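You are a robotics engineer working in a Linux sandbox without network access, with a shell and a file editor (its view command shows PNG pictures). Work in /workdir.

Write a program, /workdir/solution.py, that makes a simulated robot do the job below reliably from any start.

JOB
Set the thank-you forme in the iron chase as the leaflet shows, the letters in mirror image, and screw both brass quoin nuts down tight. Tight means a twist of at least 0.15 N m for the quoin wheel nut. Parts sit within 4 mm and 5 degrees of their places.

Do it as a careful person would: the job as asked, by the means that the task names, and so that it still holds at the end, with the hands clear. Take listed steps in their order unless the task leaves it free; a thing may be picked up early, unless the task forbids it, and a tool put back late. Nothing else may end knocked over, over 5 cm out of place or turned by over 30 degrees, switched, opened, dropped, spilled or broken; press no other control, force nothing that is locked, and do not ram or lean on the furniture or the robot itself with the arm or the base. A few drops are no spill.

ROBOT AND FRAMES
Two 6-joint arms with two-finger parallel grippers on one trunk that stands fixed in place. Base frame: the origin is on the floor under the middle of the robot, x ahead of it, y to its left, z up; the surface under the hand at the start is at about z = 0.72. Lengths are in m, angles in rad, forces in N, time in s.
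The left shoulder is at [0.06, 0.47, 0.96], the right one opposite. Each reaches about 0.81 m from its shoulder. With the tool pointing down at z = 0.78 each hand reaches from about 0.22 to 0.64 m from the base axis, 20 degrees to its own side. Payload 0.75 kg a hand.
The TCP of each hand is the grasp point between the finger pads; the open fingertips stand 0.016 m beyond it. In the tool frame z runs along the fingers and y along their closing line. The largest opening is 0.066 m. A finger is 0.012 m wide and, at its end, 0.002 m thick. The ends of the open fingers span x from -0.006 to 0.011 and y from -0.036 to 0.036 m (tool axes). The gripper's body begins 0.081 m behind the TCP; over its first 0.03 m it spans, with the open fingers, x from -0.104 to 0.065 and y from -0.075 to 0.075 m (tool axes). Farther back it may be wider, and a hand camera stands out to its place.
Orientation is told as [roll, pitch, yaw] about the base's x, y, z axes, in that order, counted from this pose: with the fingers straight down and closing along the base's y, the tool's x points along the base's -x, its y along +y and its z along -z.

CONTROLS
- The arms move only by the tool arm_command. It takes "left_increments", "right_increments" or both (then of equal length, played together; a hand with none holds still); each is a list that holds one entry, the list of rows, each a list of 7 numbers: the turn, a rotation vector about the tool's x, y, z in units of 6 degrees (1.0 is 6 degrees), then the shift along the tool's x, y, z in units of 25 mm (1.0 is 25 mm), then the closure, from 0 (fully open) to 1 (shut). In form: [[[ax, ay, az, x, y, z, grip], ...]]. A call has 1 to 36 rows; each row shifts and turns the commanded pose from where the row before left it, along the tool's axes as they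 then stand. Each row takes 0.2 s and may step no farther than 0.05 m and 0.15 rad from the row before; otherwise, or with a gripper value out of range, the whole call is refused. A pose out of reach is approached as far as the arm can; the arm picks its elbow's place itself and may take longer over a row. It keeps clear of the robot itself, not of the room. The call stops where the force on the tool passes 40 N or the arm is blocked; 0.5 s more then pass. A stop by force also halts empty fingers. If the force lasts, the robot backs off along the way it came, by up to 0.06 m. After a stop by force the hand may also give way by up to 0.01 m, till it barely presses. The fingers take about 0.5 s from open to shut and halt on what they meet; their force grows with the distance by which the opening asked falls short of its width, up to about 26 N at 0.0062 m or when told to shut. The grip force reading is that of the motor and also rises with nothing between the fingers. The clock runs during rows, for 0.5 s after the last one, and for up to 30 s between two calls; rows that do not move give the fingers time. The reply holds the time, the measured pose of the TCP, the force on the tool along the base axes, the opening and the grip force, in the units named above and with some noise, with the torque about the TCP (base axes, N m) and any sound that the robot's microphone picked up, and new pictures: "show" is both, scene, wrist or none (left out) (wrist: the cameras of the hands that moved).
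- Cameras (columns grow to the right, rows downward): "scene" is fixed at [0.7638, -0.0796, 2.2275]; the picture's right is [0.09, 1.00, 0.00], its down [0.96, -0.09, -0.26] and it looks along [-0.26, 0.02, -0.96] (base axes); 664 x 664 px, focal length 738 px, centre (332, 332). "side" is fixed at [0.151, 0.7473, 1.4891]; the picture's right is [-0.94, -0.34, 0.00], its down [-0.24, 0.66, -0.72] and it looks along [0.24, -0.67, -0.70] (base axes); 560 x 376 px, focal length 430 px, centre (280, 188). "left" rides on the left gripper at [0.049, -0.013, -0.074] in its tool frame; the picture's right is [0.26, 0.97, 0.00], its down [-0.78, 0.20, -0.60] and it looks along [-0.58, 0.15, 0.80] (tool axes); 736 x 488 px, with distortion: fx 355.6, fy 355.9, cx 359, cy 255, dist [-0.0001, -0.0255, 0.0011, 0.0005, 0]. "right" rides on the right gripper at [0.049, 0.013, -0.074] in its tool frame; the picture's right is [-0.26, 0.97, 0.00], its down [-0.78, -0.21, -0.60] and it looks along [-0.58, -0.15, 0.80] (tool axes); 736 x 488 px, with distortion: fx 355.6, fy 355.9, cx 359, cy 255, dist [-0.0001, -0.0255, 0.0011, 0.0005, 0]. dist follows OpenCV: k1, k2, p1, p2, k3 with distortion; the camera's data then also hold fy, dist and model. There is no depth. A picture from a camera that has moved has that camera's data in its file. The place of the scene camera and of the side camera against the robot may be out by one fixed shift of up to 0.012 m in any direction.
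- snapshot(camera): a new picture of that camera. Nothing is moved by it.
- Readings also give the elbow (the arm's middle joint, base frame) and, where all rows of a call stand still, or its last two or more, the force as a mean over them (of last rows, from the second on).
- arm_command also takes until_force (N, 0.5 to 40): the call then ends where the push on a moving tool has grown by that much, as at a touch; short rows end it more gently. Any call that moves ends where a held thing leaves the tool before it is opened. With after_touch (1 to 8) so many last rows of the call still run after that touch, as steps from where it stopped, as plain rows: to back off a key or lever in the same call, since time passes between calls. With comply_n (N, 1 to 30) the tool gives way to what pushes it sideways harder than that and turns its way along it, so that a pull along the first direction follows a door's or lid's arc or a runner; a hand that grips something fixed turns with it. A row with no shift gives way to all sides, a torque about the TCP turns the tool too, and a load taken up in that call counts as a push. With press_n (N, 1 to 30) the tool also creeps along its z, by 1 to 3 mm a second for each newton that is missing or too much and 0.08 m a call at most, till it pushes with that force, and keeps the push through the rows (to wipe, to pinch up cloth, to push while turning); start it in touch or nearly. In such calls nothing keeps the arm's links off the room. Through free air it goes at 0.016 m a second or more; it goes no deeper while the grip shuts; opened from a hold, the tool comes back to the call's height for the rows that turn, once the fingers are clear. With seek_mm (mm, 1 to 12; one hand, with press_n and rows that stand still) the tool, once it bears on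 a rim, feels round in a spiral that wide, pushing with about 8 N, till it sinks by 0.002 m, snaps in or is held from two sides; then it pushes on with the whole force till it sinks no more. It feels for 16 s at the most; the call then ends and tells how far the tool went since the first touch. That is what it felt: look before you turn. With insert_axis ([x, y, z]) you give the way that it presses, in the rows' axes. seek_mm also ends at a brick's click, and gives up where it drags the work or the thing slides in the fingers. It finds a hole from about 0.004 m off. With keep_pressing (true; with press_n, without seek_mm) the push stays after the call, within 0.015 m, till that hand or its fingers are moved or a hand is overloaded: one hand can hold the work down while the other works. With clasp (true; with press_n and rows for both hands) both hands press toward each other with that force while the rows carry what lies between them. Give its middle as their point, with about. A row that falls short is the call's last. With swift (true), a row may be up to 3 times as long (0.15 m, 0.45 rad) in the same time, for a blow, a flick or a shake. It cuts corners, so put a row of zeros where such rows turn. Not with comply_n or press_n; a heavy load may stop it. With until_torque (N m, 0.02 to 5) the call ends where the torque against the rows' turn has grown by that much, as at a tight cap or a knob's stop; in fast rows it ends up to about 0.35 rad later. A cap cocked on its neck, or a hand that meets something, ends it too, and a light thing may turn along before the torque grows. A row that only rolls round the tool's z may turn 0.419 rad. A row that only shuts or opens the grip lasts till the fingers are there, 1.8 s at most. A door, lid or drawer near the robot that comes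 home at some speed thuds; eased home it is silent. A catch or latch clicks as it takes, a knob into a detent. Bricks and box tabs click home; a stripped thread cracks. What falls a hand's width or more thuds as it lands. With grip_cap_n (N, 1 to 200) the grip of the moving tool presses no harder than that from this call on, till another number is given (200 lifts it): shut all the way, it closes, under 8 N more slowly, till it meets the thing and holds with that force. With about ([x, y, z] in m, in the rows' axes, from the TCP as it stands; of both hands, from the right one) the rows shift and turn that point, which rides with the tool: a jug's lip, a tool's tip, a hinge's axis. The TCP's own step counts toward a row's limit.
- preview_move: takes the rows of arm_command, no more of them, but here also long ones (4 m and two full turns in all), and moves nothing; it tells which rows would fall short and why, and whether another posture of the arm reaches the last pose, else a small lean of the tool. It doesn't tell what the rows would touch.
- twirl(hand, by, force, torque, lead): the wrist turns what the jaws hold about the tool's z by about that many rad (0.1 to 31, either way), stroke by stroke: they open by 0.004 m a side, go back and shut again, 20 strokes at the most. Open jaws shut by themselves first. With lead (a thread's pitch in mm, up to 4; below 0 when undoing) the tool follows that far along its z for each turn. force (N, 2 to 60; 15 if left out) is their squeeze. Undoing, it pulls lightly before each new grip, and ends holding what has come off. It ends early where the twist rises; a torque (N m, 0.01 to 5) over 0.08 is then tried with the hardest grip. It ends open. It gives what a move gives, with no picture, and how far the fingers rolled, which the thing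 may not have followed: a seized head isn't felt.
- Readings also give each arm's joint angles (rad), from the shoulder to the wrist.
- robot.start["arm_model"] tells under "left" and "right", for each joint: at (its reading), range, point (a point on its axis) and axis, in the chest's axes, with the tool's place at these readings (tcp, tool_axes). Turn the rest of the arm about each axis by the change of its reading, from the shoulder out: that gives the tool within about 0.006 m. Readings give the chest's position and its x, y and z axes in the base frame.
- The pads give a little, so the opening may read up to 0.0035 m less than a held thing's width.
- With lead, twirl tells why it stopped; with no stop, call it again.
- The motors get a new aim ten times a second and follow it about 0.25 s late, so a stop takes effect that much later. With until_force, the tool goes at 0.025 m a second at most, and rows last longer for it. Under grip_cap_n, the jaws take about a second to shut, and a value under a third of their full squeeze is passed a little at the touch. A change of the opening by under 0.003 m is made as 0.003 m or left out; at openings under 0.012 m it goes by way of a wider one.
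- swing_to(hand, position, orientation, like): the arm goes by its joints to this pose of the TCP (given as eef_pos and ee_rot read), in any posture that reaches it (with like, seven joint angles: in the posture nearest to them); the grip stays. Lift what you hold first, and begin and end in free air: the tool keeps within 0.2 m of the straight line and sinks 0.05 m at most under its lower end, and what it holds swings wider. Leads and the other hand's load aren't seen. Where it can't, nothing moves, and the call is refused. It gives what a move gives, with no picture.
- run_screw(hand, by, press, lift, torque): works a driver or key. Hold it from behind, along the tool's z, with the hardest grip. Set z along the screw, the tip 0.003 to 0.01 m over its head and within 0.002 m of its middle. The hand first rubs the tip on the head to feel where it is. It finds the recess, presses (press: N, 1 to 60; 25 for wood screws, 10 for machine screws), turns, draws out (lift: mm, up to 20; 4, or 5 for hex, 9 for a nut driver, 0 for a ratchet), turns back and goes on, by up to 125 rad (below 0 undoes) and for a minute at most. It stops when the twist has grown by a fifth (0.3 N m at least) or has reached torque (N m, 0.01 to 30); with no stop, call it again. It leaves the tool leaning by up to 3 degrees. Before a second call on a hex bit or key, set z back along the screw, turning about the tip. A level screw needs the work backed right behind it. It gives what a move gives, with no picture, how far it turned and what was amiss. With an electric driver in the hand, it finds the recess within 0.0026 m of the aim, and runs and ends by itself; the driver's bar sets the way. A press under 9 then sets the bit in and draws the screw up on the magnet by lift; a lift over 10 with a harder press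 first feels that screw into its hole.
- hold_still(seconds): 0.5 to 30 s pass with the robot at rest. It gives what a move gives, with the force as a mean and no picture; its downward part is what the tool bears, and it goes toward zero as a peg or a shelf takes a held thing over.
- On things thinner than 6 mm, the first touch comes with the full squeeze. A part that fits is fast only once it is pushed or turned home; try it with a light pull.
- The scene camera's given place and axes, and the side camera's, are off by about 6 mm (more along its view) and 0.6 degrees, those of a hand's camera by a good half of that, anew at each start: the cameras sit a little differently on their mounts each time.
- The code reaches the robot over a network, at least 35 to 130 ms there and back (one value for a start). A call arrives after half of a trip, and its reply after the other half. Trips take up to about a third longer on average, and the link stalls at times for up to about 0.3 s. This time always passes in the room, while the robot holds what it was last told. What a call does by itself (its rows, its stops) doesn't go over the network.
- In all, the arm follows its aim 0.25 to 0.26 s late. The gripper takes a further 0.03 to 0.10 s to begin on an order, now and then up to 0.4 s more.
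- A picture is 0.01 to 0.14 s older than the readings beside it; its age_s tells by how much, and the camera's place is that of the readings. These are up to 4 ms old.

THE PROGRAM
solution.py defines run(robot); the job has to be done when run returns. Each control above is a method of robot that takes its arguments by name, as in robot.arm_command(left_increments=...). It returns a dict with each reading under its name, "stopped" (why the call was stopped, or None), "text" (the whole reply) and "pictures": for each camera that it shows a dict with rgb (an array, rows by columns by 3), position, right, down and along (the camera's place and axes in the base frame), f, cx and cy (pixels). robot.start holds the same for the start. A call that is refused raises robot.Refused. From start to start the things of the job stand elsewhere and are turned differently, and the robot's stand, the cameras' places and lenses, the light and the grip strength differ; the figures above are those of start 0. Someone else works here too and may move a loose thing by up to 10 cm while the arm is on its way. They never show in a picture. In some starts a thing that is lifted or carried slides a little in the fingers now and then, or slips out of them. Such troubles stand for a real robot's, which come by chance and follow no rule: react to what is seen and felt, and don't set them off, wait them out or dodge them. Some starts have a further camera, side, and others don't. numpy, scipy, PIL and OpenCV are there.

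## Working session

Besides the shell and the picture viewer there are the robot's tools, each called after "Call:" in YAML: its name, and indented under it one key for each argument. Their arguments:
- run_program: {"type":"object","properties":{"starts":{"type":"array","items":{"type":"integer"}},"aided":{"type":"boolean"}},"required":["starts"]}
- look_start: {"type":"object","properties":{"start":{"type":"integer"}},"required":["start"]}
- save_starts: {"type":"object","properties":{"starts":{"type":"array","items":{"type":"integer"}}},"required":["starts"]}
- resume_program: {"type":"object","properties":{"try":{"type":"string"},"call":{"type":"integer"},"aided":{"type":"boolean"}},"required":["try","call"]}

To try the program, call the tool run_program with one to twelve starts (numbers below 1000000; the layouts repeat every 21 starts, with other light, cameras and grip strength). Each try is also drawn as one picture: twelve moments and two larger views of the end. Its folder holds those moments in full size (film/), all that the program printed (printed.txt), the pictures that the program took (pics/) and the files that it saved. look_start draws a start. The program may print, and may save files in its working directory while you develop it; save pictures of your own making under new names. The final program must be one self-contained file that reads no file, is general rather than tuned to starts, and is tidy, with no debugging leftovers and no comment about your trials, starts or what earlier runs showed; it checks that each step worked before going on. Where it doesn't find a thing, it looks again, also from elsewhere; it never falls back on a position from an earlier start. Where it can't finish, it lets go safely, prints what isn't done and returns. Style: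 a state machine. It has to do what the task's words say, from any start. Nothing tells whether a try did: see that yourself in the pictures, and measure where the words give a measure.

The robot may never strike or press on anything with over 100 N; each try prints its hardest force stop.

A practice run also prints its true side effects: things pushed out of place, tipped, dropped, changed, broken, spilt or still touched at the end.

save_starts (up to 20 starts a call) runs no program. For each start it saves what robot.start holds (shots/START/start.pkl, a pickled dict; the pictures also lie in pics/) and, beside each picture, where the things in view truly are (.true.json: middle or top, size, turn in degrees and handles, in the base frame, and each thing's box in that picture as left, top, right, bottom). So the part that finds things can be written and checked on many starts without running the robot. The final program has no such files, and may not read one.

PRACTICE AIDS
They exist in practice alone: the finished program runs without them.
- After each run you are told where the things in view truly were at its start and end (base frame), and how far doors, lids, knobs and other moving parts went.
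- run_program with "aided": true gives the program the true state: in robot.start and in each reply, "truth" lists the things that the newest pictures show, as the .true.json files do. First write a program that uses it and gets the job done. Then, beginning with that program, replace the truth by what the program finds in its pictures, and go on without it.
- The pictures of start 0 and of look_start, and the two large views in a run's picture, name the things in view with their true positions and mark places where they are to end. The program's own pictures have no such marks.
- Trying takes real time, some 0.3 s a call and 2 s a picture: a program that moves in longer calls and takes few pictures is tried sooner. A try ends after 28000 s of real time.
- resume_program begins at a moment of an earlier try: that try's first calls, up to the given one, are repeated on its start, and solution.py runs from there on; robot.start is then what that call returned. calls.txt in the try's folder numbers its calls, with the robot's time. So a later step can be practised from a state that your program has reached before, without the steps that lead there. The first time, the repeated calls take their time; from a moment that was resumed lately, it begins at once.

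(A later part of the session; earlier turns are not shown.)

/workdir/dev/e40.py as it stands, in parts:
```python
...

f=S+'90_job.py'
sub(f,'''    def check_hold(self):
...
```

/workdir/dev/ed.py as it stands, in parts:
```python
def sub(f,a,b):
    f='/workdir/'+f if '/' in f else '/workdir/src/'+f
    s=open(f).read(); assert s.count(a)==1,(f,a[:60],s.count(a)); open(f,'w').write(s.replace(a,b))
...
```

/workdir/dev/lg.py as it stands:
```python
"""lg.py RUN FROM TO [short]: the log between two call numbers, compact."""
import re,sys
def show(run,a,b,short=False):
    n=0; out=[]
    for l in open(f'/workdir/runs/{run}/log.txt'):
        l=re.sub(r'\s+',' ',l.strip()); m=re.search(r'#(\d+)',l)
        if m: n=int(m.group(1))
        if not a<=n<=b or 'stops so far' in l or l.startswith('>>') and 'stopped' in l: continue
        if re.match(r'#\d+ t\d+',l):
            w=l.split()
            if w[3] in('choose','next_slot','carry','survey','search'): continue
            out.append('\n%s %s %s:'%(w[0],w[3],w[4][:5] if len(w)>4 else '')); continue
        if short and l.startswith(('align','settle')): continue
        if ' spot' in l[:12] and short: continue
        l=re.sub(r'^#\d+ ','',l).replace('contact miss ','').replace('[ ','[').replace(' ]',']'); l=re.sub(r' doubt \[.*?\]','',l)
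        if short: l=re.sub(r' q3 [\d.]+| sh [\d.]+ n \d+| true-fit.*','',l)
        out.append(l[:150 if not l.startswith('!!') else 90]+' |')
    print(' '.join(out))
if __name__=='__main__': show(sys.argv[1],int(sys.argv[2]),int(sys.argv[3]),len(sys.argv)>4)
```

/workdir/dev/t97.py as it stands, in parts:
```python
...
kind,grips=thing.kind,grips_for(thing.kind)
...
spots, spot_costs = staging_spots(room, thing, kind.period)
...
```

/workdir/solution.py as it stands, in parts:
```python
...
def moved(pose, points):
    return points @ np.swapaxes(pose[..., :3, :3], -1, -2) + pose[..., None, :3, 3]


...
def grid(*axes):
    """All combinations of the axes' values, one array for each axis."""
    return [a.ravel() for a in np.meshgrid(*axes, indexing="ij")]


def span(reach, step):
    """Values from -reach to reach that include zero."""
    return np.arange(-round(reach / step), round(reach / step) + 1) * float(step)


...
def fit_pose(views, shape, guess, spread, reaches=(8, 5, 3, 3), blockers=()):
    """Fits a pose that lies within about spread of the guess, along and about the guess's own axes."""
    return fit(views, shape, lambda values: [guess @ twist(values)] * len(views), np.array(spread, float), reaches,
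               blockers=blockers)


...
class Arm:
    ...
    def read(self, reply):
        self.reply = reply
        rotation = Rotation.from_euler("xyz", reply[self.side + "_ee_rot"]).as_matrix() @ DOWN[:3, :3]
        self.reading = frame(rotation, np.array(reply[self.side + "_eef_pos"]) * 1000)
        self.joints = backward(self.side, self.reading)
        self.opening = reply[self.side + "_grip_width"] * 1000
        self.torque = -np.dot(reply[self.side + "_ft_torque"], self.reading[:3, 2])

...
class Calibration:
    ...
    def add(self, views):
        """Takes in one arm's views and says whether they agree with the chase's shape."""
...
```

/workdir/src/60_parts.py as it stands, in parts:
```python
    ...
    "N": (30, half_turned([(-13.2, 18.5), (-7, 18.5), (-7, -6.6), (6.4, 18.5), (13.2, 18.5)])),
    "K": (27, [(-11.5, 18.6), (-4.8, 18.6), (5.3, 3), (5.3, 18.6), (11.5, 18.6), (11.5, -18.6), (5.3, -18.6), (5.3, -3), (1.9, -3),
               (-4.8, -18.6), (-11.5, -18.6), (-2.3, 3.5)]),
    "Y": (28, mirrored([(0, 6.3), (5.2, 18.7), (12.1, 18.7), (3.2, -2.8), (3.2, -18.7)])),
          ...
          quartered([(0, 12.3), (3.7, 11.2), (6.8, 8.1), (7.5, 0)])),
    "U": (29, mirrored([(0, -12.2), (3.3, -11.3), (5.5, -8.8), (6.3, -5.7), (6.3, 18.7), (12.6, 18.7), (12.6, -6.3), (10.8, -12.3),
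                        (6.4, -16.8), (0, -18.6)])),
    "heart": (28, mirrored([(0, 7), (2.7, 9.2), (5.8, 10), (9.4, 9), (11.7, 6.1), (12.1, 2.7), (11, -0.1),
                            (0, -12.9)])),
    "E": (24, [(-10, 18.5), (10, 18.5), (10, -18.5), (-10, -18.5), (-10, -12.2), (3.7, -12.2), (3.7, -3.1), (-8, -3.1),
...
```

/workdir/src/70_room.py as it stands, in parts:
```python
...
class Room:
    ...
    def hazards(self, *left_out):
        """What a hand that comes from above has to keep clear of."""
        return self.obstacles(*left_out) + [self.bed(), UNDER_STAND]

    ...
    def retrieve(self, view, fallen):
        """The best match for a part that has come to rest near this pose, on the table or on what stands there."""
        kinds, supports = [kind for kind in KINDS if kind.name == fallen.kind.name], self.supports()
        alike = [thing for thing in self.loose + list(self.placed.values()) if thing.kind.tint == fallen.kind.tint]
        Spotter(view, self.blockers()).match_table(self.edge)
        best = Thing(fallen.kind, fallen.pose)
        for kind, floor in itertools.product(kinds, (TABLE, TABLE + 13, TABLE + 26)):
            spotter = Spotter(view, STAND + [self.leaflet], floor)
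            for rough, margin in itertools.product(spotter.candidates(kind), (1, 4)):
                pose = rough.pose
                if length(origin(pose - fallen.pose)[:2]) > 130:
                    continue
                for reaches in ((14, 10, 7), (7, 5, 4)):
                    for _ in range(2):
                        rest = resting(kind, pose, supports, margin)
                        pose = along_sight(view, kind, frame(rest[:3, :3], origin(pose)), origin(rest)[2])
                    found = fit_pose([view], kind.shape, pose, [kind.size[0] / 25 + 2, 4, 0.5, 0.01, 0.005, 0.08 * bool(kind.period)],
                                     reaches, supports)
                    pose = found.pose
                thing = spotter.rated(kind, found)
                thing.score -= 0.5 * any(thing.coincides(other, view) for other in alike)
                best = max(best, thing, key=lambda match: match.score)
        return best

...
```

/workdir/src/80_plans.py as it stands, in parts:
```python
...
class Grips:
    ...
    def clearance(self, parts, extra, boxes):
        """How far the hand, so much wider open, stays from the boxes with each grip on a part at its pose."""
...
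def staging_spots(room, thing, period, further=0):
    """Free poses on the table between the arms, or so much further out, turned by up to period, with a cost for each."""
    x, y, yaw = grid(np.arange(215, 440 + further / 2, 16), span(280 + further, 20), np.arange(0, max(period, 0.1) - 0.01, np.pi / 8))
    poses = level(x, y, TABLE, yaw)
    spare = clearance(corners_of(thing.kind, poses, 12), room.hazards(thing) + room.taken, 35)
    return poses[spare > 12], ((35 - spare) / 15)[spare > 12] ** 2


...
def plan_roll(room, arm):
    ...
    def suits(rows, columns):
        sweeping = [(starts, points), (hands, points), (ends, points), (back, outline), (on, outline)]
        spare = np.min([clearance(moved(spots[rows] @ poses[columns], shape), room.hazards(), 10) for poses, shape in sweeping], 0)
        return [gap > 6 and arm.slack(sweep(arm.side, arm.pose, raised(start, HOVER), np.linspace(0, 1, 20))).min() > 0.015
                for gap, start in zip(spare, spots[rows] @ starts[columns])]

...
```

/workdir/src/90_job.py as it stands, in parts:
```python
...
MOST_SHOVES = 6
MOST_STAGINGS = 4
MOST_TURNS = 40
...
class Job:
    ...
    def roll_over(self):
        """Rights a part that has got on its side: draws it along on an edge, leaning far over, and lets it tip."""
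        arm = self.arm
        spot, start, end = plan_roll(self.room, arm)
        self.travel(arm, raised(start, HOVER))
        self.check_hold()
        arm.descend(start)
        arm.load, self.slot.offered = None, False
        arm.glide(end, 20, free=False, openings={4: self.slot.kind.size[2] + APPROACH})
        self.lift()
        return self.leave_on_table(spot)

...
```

```bash
cd /workdir/dev; python lg.py 032_start119 0 99 s | cut -c1-330
```

```text
#0 recover wide: 
#3 retrieve wide: retrieve 0.96 [331.8 -587.4 720.] [-0. -0. 117.] flat | 
#6 inspect wide: 
#9 grasp wide: plan awk 3.3 right tilt 19 tip [-49.8 0. 3.1] w 14 gap [5. 7.] 545.9 -69.8 726.0 89.6d | near wide furniture moved [1.4 0. 0.1 0. -0. -0.1] | [-0.3 -0.9 -0.7] F [-4.9 -0.4 3.3] tq 0.03 op 26.0 | in hand [0.2 0.4 0. -0. -0.2 0.3] open 13.0 | in hand [0. 0. 0.1 0. -0.1 -0.] open 13.0 | 
#18 roll_over wide: roll 311.0 -520.0 720.0 -135.0d tilt 51 q [-0.1 0.8 1.8 0.2 1.4 2.] | [-0.9 0.6 0.4] F [-6.2 0.2 4.7] tq 0.01 op 13.0 | [-2.8 2.3 0.5] F [-10.3 3.5 4.6] tq 0.01 op 25.5 | 
#23 review wide: near narrow furniture moved [-1.2 0.1 0. -0. -0. 0.] | near narrow furniture moved [-0.2 0.4 0. -0. 0. -0.1] | 
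#26 inspect wide: 
#29 grasp wide: plan awk 0.9 right tilt 13 tip [-24.7 0. 3.] w 27 gap [12. 6.9] 538.9 -69.7 726.0 89.6d | near wide furniture moved [0.2 -0.1 -0.2 -0. -0. -0.1] | [0.8 0. 0.6] F [-3.6 -0.8 3.7] tq 0.07 op 39.1 | in hand [1.3 0. -0.4 0.1 -0.2 -0.2] open 26.0 | in hand [-0. -0.1 -0.2 -0.1 -0.1 0.] open 26.0 | 
#40 set_down wide: in hand [0. -0.1 0. -0. 0. -0.] open 26.0 | [1.5 1.2 0.2] F [-6.8 -4.5 2.9] tq -0.04 op 26.0 | 
#46 nudge wide: near wide furniture moved [-0.9 0. -0.3 0. -0. 0.1] | push dir -0 gaps [10.6 6.7] right tilt 15 open 56 stroke 19.6 | [0.8 0.5 -0.1] F [-8.8 -9.3 3.7] tq -0.07 op 56.0 | [-4.9 3.1 -2.6] F [-14. -10. 2.9] tq 0.01 op 56.0 | [0.5 1.1 -0.1] F [14. 12.6 -5.6] tq -0.01 op 56.0 | 
#54 nudge wide: near wide furniture moved [0. -10.6 -0.3 0. 0. 0.1] | near wide furniture moved [-0. 0. -0.3 0. 0. 0.1] | push dir 90 gaps [-0.1 6.7] right tilt 14 open 0 stroke 16.7 | [0.4 -1.2 -0.2] F [-11.2 -6.6 3.3] tq 0.05 op 0.0 | [1.1 -3. -0.5] F [-14.2 -9.5 4.8] tq -0.02 op 0.0 | [1. 0.1 0.8] F [16.2 9.3 -5.6] tq 0.08 op
#62 nudge wide: near wide furniture moved [7.5 0. -0. -0. 0. 0.] | near wide furniture moved [0.8 0. -0. -0. 0. 0.] | !! #66 Not done: K, N, A, H, T, reglet, heart, U, O, Y, heart, wide furniture, narrow furn | !! #66 to do 17 |
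```

```bash
cd /workdir/dev; python build.py final; cd ..; wc solution.py; awk 'length>130{print FILENAME": "FNR": "length}' src/*.py; python - <<'E'
import ast,re,collections
s=open('/workdir/solution.py').read(); t=ast.parse(s)
words=collections.Counter(re.findall(r'[A-Za-z_]\w*',s))
names=set()
for n in ast.walk(t):
    if isinstance(n,(ast.FunctionDef,ast.ClassDef)): names.add(n.name)
    if isinstance(n,ast.Name) and isinstance(n.ctx,ast.Store): names.add(n.id)
    if isinstance(n,ast.Attribute) and isinstance(n.ctx,ast.Store): names.add(n.attr)
    if isinstance(n,ast.arg): names.add(n.arg)
    if isinstance(n,ast.alias): names.add(n.asname or n.name)
print([n for n in names if words[n]<2])
for f in ast.walk(t):
    if isinstance(f,ast.FunctionDef):
        st={n.id for n in ast.walk(f) if isinstance(n,ast.Name) and isinstance(n.ctx,ast.Store)}|{a.arg for a in f.args.args}
        ld={n.id for n in ast.walk(f) if isinstance(n,ast.Name) and isinstance(n.ctx,ast.Load)}
        u=st-ld-{'_','self'}
        if u: print(f.name,u)
E
grep -n "#" solution.py | grep -v "# ---" | cut -c1-170; cat src/00_head.py; grep -n "open(\|print(\|truth\|pickle" solution.py
```

```text
  2399  13868 115845 solution.py
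src/60_parts.py: 21: 131
src/60_parts.py: 26: 131
src/70_room.py: 122: 134
src/80_plans.py: 132: 134
src/80_plans.py: 261: 131
['__add__']
427:# By how much each joint trails its aim: a fixed part, and a part for each unit of weight on it.
832:# For each block its width, then its face's outline and holes as seen from above: (right, up), clockwise.
1802:# Views of the chase: the spot in it (for the left arm), the camera's distance, the hand's facing and the slant.
1813:# Where a nut is tried on its stud: along the camera's line of sight, which is the least sure, and across it.
1869:    # Moves and looks that several states share.
1999:    # The states.
"""Sets the thank-you forme in the chase and screws both quoin nuts down.

Lengths are in mm, angles in rad, poses are 4 x 4 matrices in the base frame.
A part's frame lies in the middle of its underside, with x along its length.
The chase's frame lies in the middle of its bed, x away from the robot.
"""
import itertools
from contextlib import suppress
from dataclasses import dataclass, replace

import cv2
import numpy as np
from scipy import ndimage
from scipy.optimize import least_squares, linprog
from scipy.spatial.transform import Rotation
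1850:            print(f"{state.__name__}: {setback}")
1867:            print("Not done:", ", ".join(slot.kind.name for slot in self.to_do))
2356:                print("Not done: a nut does not feel tight")
```

```bash
cd /workdir; cat src/62_tracking.py src/85_survey.py; sed -n 60,253p src/60_parts.py
```

```text
def find_near(view, thing, reach, blockers):
    """Fits a thing that lies within reach of its last known pose."""
    kind = thing.kind
    outline = visible_outline(view, kind.shape, thing.pose, blockers)
    swing = reach / kind.size[0] * 1.5 * bool(kind.period)
    x, y, yaw = grid(span(reach, 1.2), span(reach, 1.2), span(swing, 2.5 / kind.size[0]))
    poses = thing.pose @ level(x, y, 0, yaw)
    scores = -0.002 * (np.hypot(x, y) + np.abs(yaw) * kind.size[0] / 2)
    if len(outline.points):
        scores += edge_scores(view, outline, poses, 1.0)
    spread = [2, 2, 0.2, 0, 0, 3 / kind.size[0] * bool(kind.period)]
    return fit_pose([view], kind.shape, poses[scores.argmax()], spread, (7, 5, 4), blockers)


def find_in_hand(view, arm, standing=False):
    """Fits the load. While it stands, its height is known; in the air it may have slid down or been pushed about."""
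    tip = level(*tip_of(arm.pose), heading(arm.pose))
    held = inverse(tip) @ arm.pose @ arm.in_hand

    def fitted(spread, reaches, sunk=0.0, pivot=0.0):
        return fit([view], lambda eye: arm.load.kind.shape(eye, whole=True),
                   lambda values: [tip @ turn(1, pivot) @ twist(values) @ held],
                   np.array(spread), reaches, np.array([0, 0, -sunk, 0, 0, 0]))

    def best(fits):
        return max(fits, key=lambda found: found.matched)

    if standing:
        near = fitted([1.5, 0.5, 0.3, 0.005, 0.005, 0.015], (8, 5, 4, 4))
    else:
        near = best(fitted([0.2, 0.3, 1.5, 0.005, 0.03, 0.008], (5, 4, 4), sunk) for sunk in (0, 2.5, 5))
    pivots = [0.0] if standing or near.share > 0.7 else span(0.75, 0.15)
    far = best(fitted([2, 0.7, 1.5, 0.015, 0.04, 0.02], (22, 15, 10, 7, 5, 4), pivot=pivot) for pivot in pivots)
    return far if far.matched > 1.15 * near.matched and far.share > 0.7 else near


def centred(in_hand, grip):
    """A part's pose in the hand once the fingers have shut on it, which takes up any error across them."""
    error = untwist(in_hand @ grip)
    return twist(error * [1, 0, 1, 0, 1, 0]) @ inverse(grip)


def find_on_stud(view, seat):
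    """Fits a nut that is somewhere on the stud over this seat."""
    return max((fit_pose([view], NUT.shape, raised(seat, height), [0.6, 0.6, 2, 0, 0, 0], (8, 5, 4))
                for height in (0, 3, 6, 9)), key=lambda found: found.matched)
# ---------------------------------------------------------- searching the table

class Coverage:
    """The spots on the table that the arms can reach, and which of them a search has yet to see."""
    DISTANCES = (290, 215, 250)
    FACINGS = (0.0, 1.2, -1.2)
    SLIVER = 11
    NEAR = 140

    def __init__(self, near, left_out):
        x, y = grid(np.r_[150, np.arange(205, 800, 30)], span(690, 30))
        spots = np.c_[x, y, np.full_like(y, TABLE + 14)]
        reach = np.min([length((spots - shoulder)[:, :2]) for shoulder in SHOULDERS.values()], 0)
        self.spots = spots[(reach < 730) & (clearance(spots[:, None], left_out) > 30)
                           & ((x > STAND_FRONT) | (length(spots - near) < self.NEAR))]
        self.neighbours = length(self.spots[:, None] - self.spots) < 125
        self.unseen = np.ones(len(self.spots), bool)
        self.near, self.round = near, 0

    def next_spots(self, side):
        """A patch of unseen spots: a large one, near the place of interest and on this arm's side of the table."""
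        gains, far = self.gains(), length(self.spots - self.near)
        costs = (far / 120 - np.sqrt(gains) / 2 + 10 * (gains < self.SLIVER) * (far > self.NEAR)
                 + 3 * (self.spots[:, 1] * SHOULDERS[side][1] < 0))
        first = np.where(self.unseen, costs, np.inf).argmin()
        best = np.where(self.neighbours[first], gains - length(self.spots - self.spots[first]) / 30, -np.inf).argmax()
        patch = self.spots[self.neighbours[best] & self.unseen]
        self.unseen &= length(self.spots - self.spots[first]) > 35
        return patch

    def tick_off(self, spotter):
        around = [spotter.clear(self.spots + offset) for offset in np.c_[circle(44, 4), np.zeros(4)]]
        self.unseen &= ~np.all(around, 0)

    def gains(self):
        """How many unseen spots lie round each spot."""
        return (self.neighbours & self.unseen).sum(1)

    def roughly_done(self):
        return not (self.gains()[self.unseen] >= self.SLIVER).any()

    def goes_on(self, rounds):
        """Whether there is more to see in so many rounds over the table."""
        if not self.unseen.any() and self.round + 1 < rounds:
            self.unseen[:] = True
            self.round += 1
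        return self.unseen.any() and self.round < rounds
        rows, columns = (axis * stride for axis in np.nonzero(inner[::stride, ::stride]))
        self.spots = np.c_[(np.c_[rows, columns] - len(stencil) // 2) * STENCIL_STEP, np.full(len(rows), stencil_z)]
        self.tinted = stencil[rows, columns] > 0

    def shape(self, eye, whole=False):
        """The edges that show from the eye; whole, also those that need a bare background."""
        outlines = [outline.silhouette(eye, depth) for outline, depth in self.rims + self.body * whole]
        return sum(outlines[1:], outlines[0])

    def kernel(self, yaw, step):
        """The stencil, turned and coarsened, with weights that sum to 1 on the tint and to -1 off it."""
        middle, half = len(self.stencil) // 2, int(len(self.stencil) * STENCIL_STEP / step / 2) + 1
        warp = cv2.getRotationMatrix2D((middle, middle), np.degrees(yaw), STENCIL_STEP / step) + [0, 0, half - middle]
        kernel = cv2.warpAffine(cv2.blur(self.stencil, (3, 3)), warp, (2 * half + 1, 2 * half + 1))
        on, off = np.maximum(kernel, 0), np.maximum(-kernel, 0)
        return on / on.sum() - off / off.sum()


def block_kind(name, width, face, *holes):
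    face, *holes = (np.array(polygon, float)[::-1, ::-1] * [1, -1] for polygon in (face, *holes))
    rims = [(rim(polygon, 23, 2, GREEN), 3) for polygon in [face] + [hole[::-1] for hole in holes]]
    stencil = stencil_of((rectangle(42, width), 1), (face, -1), *((hole, 1) for hole in holes))
    return Kind(name, (42, width, 23), np.pi if name in "HNO" else 2 * np.pi, rims, (0.235, 0.39), stencil, 22,
                [(rim(rectangle(42, width), 20, 2, -YELLOW), 20)])


def bar_kind(name, long, wide, tint, contrast, high=14):
    stencil = stencil_of((rectangle(long + 24, wide + 24), -1), (rectangle(long + 8, wide + 8), 0),
                         (rectangle(long, wide), 1))
    rims = [(rim(rectangle(long, wide), high, 3, -contrast), high)]
    return Kind(name, (long, wide, high), np.pi, rims, tint, stencil, high / 2)


BLOCKS = {name: block_kind(name, *glyph) for name, glyph in GLYPHS.items()}
WIDE = bar_kind("wide furniture", 144, 27, (0.145, 0.27), YELLOW)
WIDE_ON_SIDE = bar_kind(WIDE.name, 144, 14, WIDE.tint, YELLOW, 27)
NARROW = bar_kind("narrow furniture", 150, 16, (0.23, 0.14), RED - 0.15 * BRIGHT)
REGLET = bar_kind("reglet", 144, 12, (0.8, 0.05), RED)
QUOIN = Kind("quoin", (176, 26, 14), np.pi,
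             [(rim(rectangle(176, 26), 14, 3, BRIGHT, True), 0), (rim(circle(QUOIN_HOLE, 24), 14, 2, BRIGHT), 0)], None,
             stencil_of((circle(24, 16), -1), (circle(13, 16), 0), (circle(8, 16), 1)), 14)
NUT = Kind("nut", (24, 24, 8), 0,
           [(rim(circle(24, 32), 8, 3, -YELLOW), 8), (rim(circle(NUT_HOLE, 16), 8, 2, YELLOW), 0)], (0.18, 0.6),
           stencil_of((circle(44, 16), -1), (circle(32, 16), 0), (circle(23, 16), 1), (circle(11, 16), -1)), 7)
KINDS = [*BLOCKS.values(), WIDE, WIDE_ON_SIDE, NARROW, REGLET, QUOIN, NUT]


@dataclass(eq=False)
class Thing:
    kind: Kind
    pose: np.ndarray
    score: float = 0.0

    @property
    def box(self):
        return Box(self.pose, self.kind.size)

    @property
    def lies_flat(self):
        """Whether it lies on the table or on the chase's bed alone."""
        heights = moved(self.pose, np.c_[rectangle(*self.kind.size[:2]), np.zeros(4)])[:, 2]
        return np.ptp(heights) < 3.5 and heights.mean() < BED + 3

    def overlaps(self, other):
        """Whether the two cannot both be where they are taken to be."""
        def reaches(one, two):
            spine = np.outer(np.linspace(-0.5, 0.5, 21), [one.kind.size[0] - one.kind.size[1], 0, 0]) + [0, 0, 4]
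            return two.box.distance(moved(one.pose, spine)).min() < one.kind.size[1] / 4
        return reaches(self, other) or reaches(other, self)

    def coincides(self, other, view):
        """Whether the two would show in much the same place in the view."""
        apart = inverse(other.pose) @ along_sight(view, self.kind, self.pose, origin(other.pose)[2])
        return (np.abs(moved(apart, np.outer([-1, 1], [np.ptp(self.kind.size[:2]) / 4, 0, 0]))[:, :2])
                < np.divide(other.kind.size[:2], 2)).all()


def along_sight(view, kind, pose, z):
    """The pose, moved to the height z so that the part's middle stays in its place in the view."""
    sight = origin(pose @ shift(0, 0, kind.stencil_z)) - view.eye
    return shift(*sight * (z - origin(pose)[2]) / sight[2]) @ pose


def resting(kind, pose, supports, margin):
    """The pose in which a part comes to rest on the boxes under this one. Its rim, so wide, bears on nothing."""
    x, y = grid(*(np.linspace(margin - size / 2, size / 2 - margin, size // 3) for size in kind.size[:2]))
    ground = moved(pose, np.c_[x, y, 0 * x]) * [1, 1, 0] + [0, 0, TABLE]
    falls = np.min([box.crossed(ground + [0, 0, 100], ground[:, None])[:, 0] for box in supports], 0)
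    flat = level(*origin(pose)[:2], TABLE, heading(pose))
    spots = np.c_[np.ones(len(x)), moved(inverse(flat), ground)[:, :2]]
    height, along, across = linprog([1, 0, 0], -spots, 100 * (np.minimum(falls, 1) - 1), bounds=(None, None)).x
    return raised(flat, height) @ turn(1, -np.arctan(along)) @ turn(0, np.arctan(across))


class Spotter:
    """Finds the parts that lie at about one height in one view."""
    STEP = 2.0

    def __init__(self, view, blockers, floor=TABLE):
        self.view, self.blockers, self.floor = view, blockers, floor
        x, y = np.meshgrid(np.arange(126, 820, 4 * self.STEP), np.arange(-780, 740, 4 * self.STEP), indexing="ij")
        points = np.stack([x, y, np.full_like(x, floor + 14)], -1)
        clear = self.clear(points.reshape(-1, 3)).reshape(x.shape)
        left, top, wide, high = cv2.boundingRect(clear.astype(np.uint8))
        steps = np.moveaxis(np.mgrid[:4 * high + 1, :4 * wide + 1, :1], 0, -1)[:, :, 0]
        self.points = points[top, left] * [1, 1, 0] + self.STEP * steps
        self.open = self.clear(self.points.reshape(-1, 3) + [0, 0, floor + 14]).reshape(steps.shape[:2])
        self.in_view, self.maps = points[clear], {}

    def match_table(self, edge):
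        """Takes the table's colour from this view, if enough of it shows."""
        middle = self.in_view[(self.in_view[:, 1] > edge) & (self.in_view[:, 1] < SURE_TABLE)]
        if len(middle) > 100:
            self.view.arm.table_colour = np.median(np.log(self.view.colours(middle) + 10), 0)

    def clear(self, points):
        """Whether these points are in view, near enough and seen steeply enough."""
        way = self.view.eye - points
        return self.view.sees(points, self.blockers) & (length(way) < 450) & (way[:, 2] > 0.65 * length(way))

    def shades(self, points):
        """The tints (as complex numbers) and the lightness at these points."""
        red, green, blue = np.moveaxis(np.log(self.view.colours(points) + 10) - self.view.arm.table_colour, -1, 0)
        return red - green + 1j * (green - blue), green

    def tone(self, kind, points):
        """How far the colours at these points have the kind's tint, from 0 to 1; on a block, 0 is ink."""
        tints, lightness = self.shades(points)
        dark = np.clip(-lightness / 0.8, 0, 1)
        if kind.tint is None:
            return dark
        ratio = tints / complex(*kind.tint)
        tinted = np.minimum(np.abs(ratio), 1) * np.exp(-(np.angle(ratio) / 0.4) ** 2)
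        return 0.5 + (tinted - dark * (1 - tinted) ** 0.5) / 2 if kind.name in BLOCKS else tinted

    def candidates(self, kind):
        """Rough poses at which the kind's stencil fits."""
        if kind.tint not in self.maps:
            tone = self.tone(kind, self.points + [0, 0, self.floor + kind.stencil_z])
            unknown = 0.5 if kind.name in BLOCKS else 0.2
            self.maps[kind.tint] = np.where(self.open, tone, unknown).astype(np.float32)
        tone = self.maps[kind.tint]
        if (tone > 0.7).sum() < 4:
            return []
        yaws = [0.0] if kind in (QUOIN, NUT) else np.arange(0, kind.period - 0.01, np.pi / min(kind.size[0] // 2.3, 45))
        scores = np.array([cv2.filter2D(tone, -1, kind.kernel(yaw, self.STEP)) for yaw in yaws])
        best = scores.max(0)
        peaks = np.argwhere((best == ndimage.maximum_filter(best, 13)) & (best > 0.35))
        things = [Thing(kind, level(*self.points[i, j, :2], self.floor, yaws[scores[:, i, j].argmax()]), best[i, j])
                  for i, j in peaks]
        for thing in things * (kind is QUOIN):
            poses = thing.pose @ turn(2, span(np.pi / 2, 0.015))
            thing.pose = poses[edge_scores(self.view, kind.rims[0][0], poses, 1.5).argmax()]
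        return things

    def on_bare_table(self, thing):
        ring = moved(thing.pose, rim(rectangle(*np.add(thing.kind.size[:2], 16)), 0, 4, BRIGHT).points)
        tints, lightness = self.shades(ring[self.view.sees(ring, self.blockers + [thing.box])])
        return ((np.abs(tints) < 0.17) & (lightness > -0.9)).sum() / max(len(tints), 1)

    def rated(self, kind, found):
        """A fitted thing, with a score from 0 to 1 for how well its edges and its colours match."""
        thing, spots = Thing(kind, found.pose), moved(found.pose, kind.spots)
        clear, tone = self.clear(spots), self.tone(kind, spots)
        on, off = clear & kind.tinted, clear & ~kind.tinted
        in_view = self.clear(moved(found.pose, kind.rims[0][0].points)).mean()
        if min(in_view, on.sum() / kind.tinted.sum()) > (0.55 if kind.size[0] > 100 else 0.85) and off.any():
            thing.score = (tone[on].mean() - tone[off].mean()) * found.share * (0.6 + 0.4 * in_view)
        return thing

    def check(self, rough, bed):
        """The thing, fitted and rated as one that lies flat and free on the table or on the chase's bed."""
        kind, pose = rough.kind, rough.pose
        if bed.distance(origin(pose)[None])[0] < 1:
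            pose = along_sight(self.view, kind, pose, BED)
        spread = [3 if kind is QUOIN else kind.size[0] / 12, 3, 0, 0, 0, 0.08 if kind.period else 0]
        thing = self.rated(kind, fit_pose([self.view], kind.shape, pose, spread, (7, 5, 4), self.blockers))
        thing.score *= min(1, self.on_bare_table(thing) / 0.7)
        return thing

    def misses(self, thing, bed):
        """Whether the thing's place is in full view and the thing is not there."""
        return self.clear(thing.box.surface(15)).all() and self.check(thing, bed).score < 0.1

    def things(self, bed, least=0.35):
        rough = [thing for kind in KINDS for thing in self.candidates(kind)]
        rough = [thing for thing in rough if not any(
            other.kind.tint == thing.kind.tint and other.score > thing.score + 0.12
            and length(origin(other.pose - thing.pose)) < 25 for other in rough)]
        kept = []
        for thing in sorted((self.check(thing, bed) for thing in rough), key=lambda thing: -thing.score):
            if thing.score > least and not any(thing.overlaps(other) for other in kept):
                kept.append(thing)
        return kept
```

```bash
cd /workdir/dev; cat > e1.py <<'E'
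from ed import *
sub('60_parts.py','''(5.3, -18.6), (5.3, -3), (1.9, -3),
               (-4.8, -18.6),''','''(5.3, -18.6), (5.3, -3),
               (1.9, -3), (-4.8, -18.6),''')
sub('60_parts.py','''(12.6, -6.3), (10.8, -12.3),
                        (6.4, -16.8),''','''(12.6, -6.3),
                        (10.8, -12.3), (6.4, -16.8),''')
sub('60_parts.py','''(12.1, 2.7), (11, -0.1),
                            (0, -12.9)])),''','''(12.1, 2.7), (11, -0.1), (0, -12.9)])),''')
sub('70_room.py','''                    found = fit_pose([view], kind.shape, pose, [kind.size[0] / 25 + 2, 4, 0.5, 0.01, 0.005, 0.08 * bool(kind.period)],
                                     reaches, supports)
''','''                    spread = [kind.size[0] / 25 + 2, 4, 0.5, 0.01, 0.005, 0.08 * bool(kind.period)]
                    found = fit_pose([view], kind.shape, pose, spread, reaches, supports)
''')
sub('80_plans.py','''    x, y, yaw = grid(np.arange(215, 440 + further / 2, 16), span(280 + further, 20), np.arange(0, max(period, 0.1) - 0.01, np.pi / 8))''',
'''    yaws = np.arange(0, max(period, 0.1) - 0.01, np.pi / 8)
    x, y, yaw = grid(np.arange(215, 440 + further / 2, 16), span(280 + further, 20), yaws)''')
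sub('80_plans.py','''        spare = np.min([clearance(moved(spots[rows] @ poses[columns], shape), room.hazards(), 10) for poses, shape in sweeping], 0)''',
'''        spare = np.min([clearance(moved(spots[rows] @ poses[columns], shape), room.hazards(), 10)
                        for poses, shape in sweeping], 0)''')
sub('90_job.py','MOST_STAGINGS = 4','MOST_STAGINGS = 5')
sub('90_job.py','''        """Rights a part that has got on its side: draws it along on an edge, leaning far over, and lets it tip."""''',
'''        """Rights a part that has got on its side: leans it far over and lets go on the move, so that it tips."""''')
E
python e1.py; python build.py final; cd ..; awk 'length>130{print FILENAME": "FNR": "length}' solution.py; python -c "import solution; print('ok')"; rm -rf tmp/src_v9; cp -r src tmp/src_v9; cp solution.py tmp/solution_v9.py; tail -3 solution.py
```

```text
ok

def run(robot):
    Job(robot).run()
```

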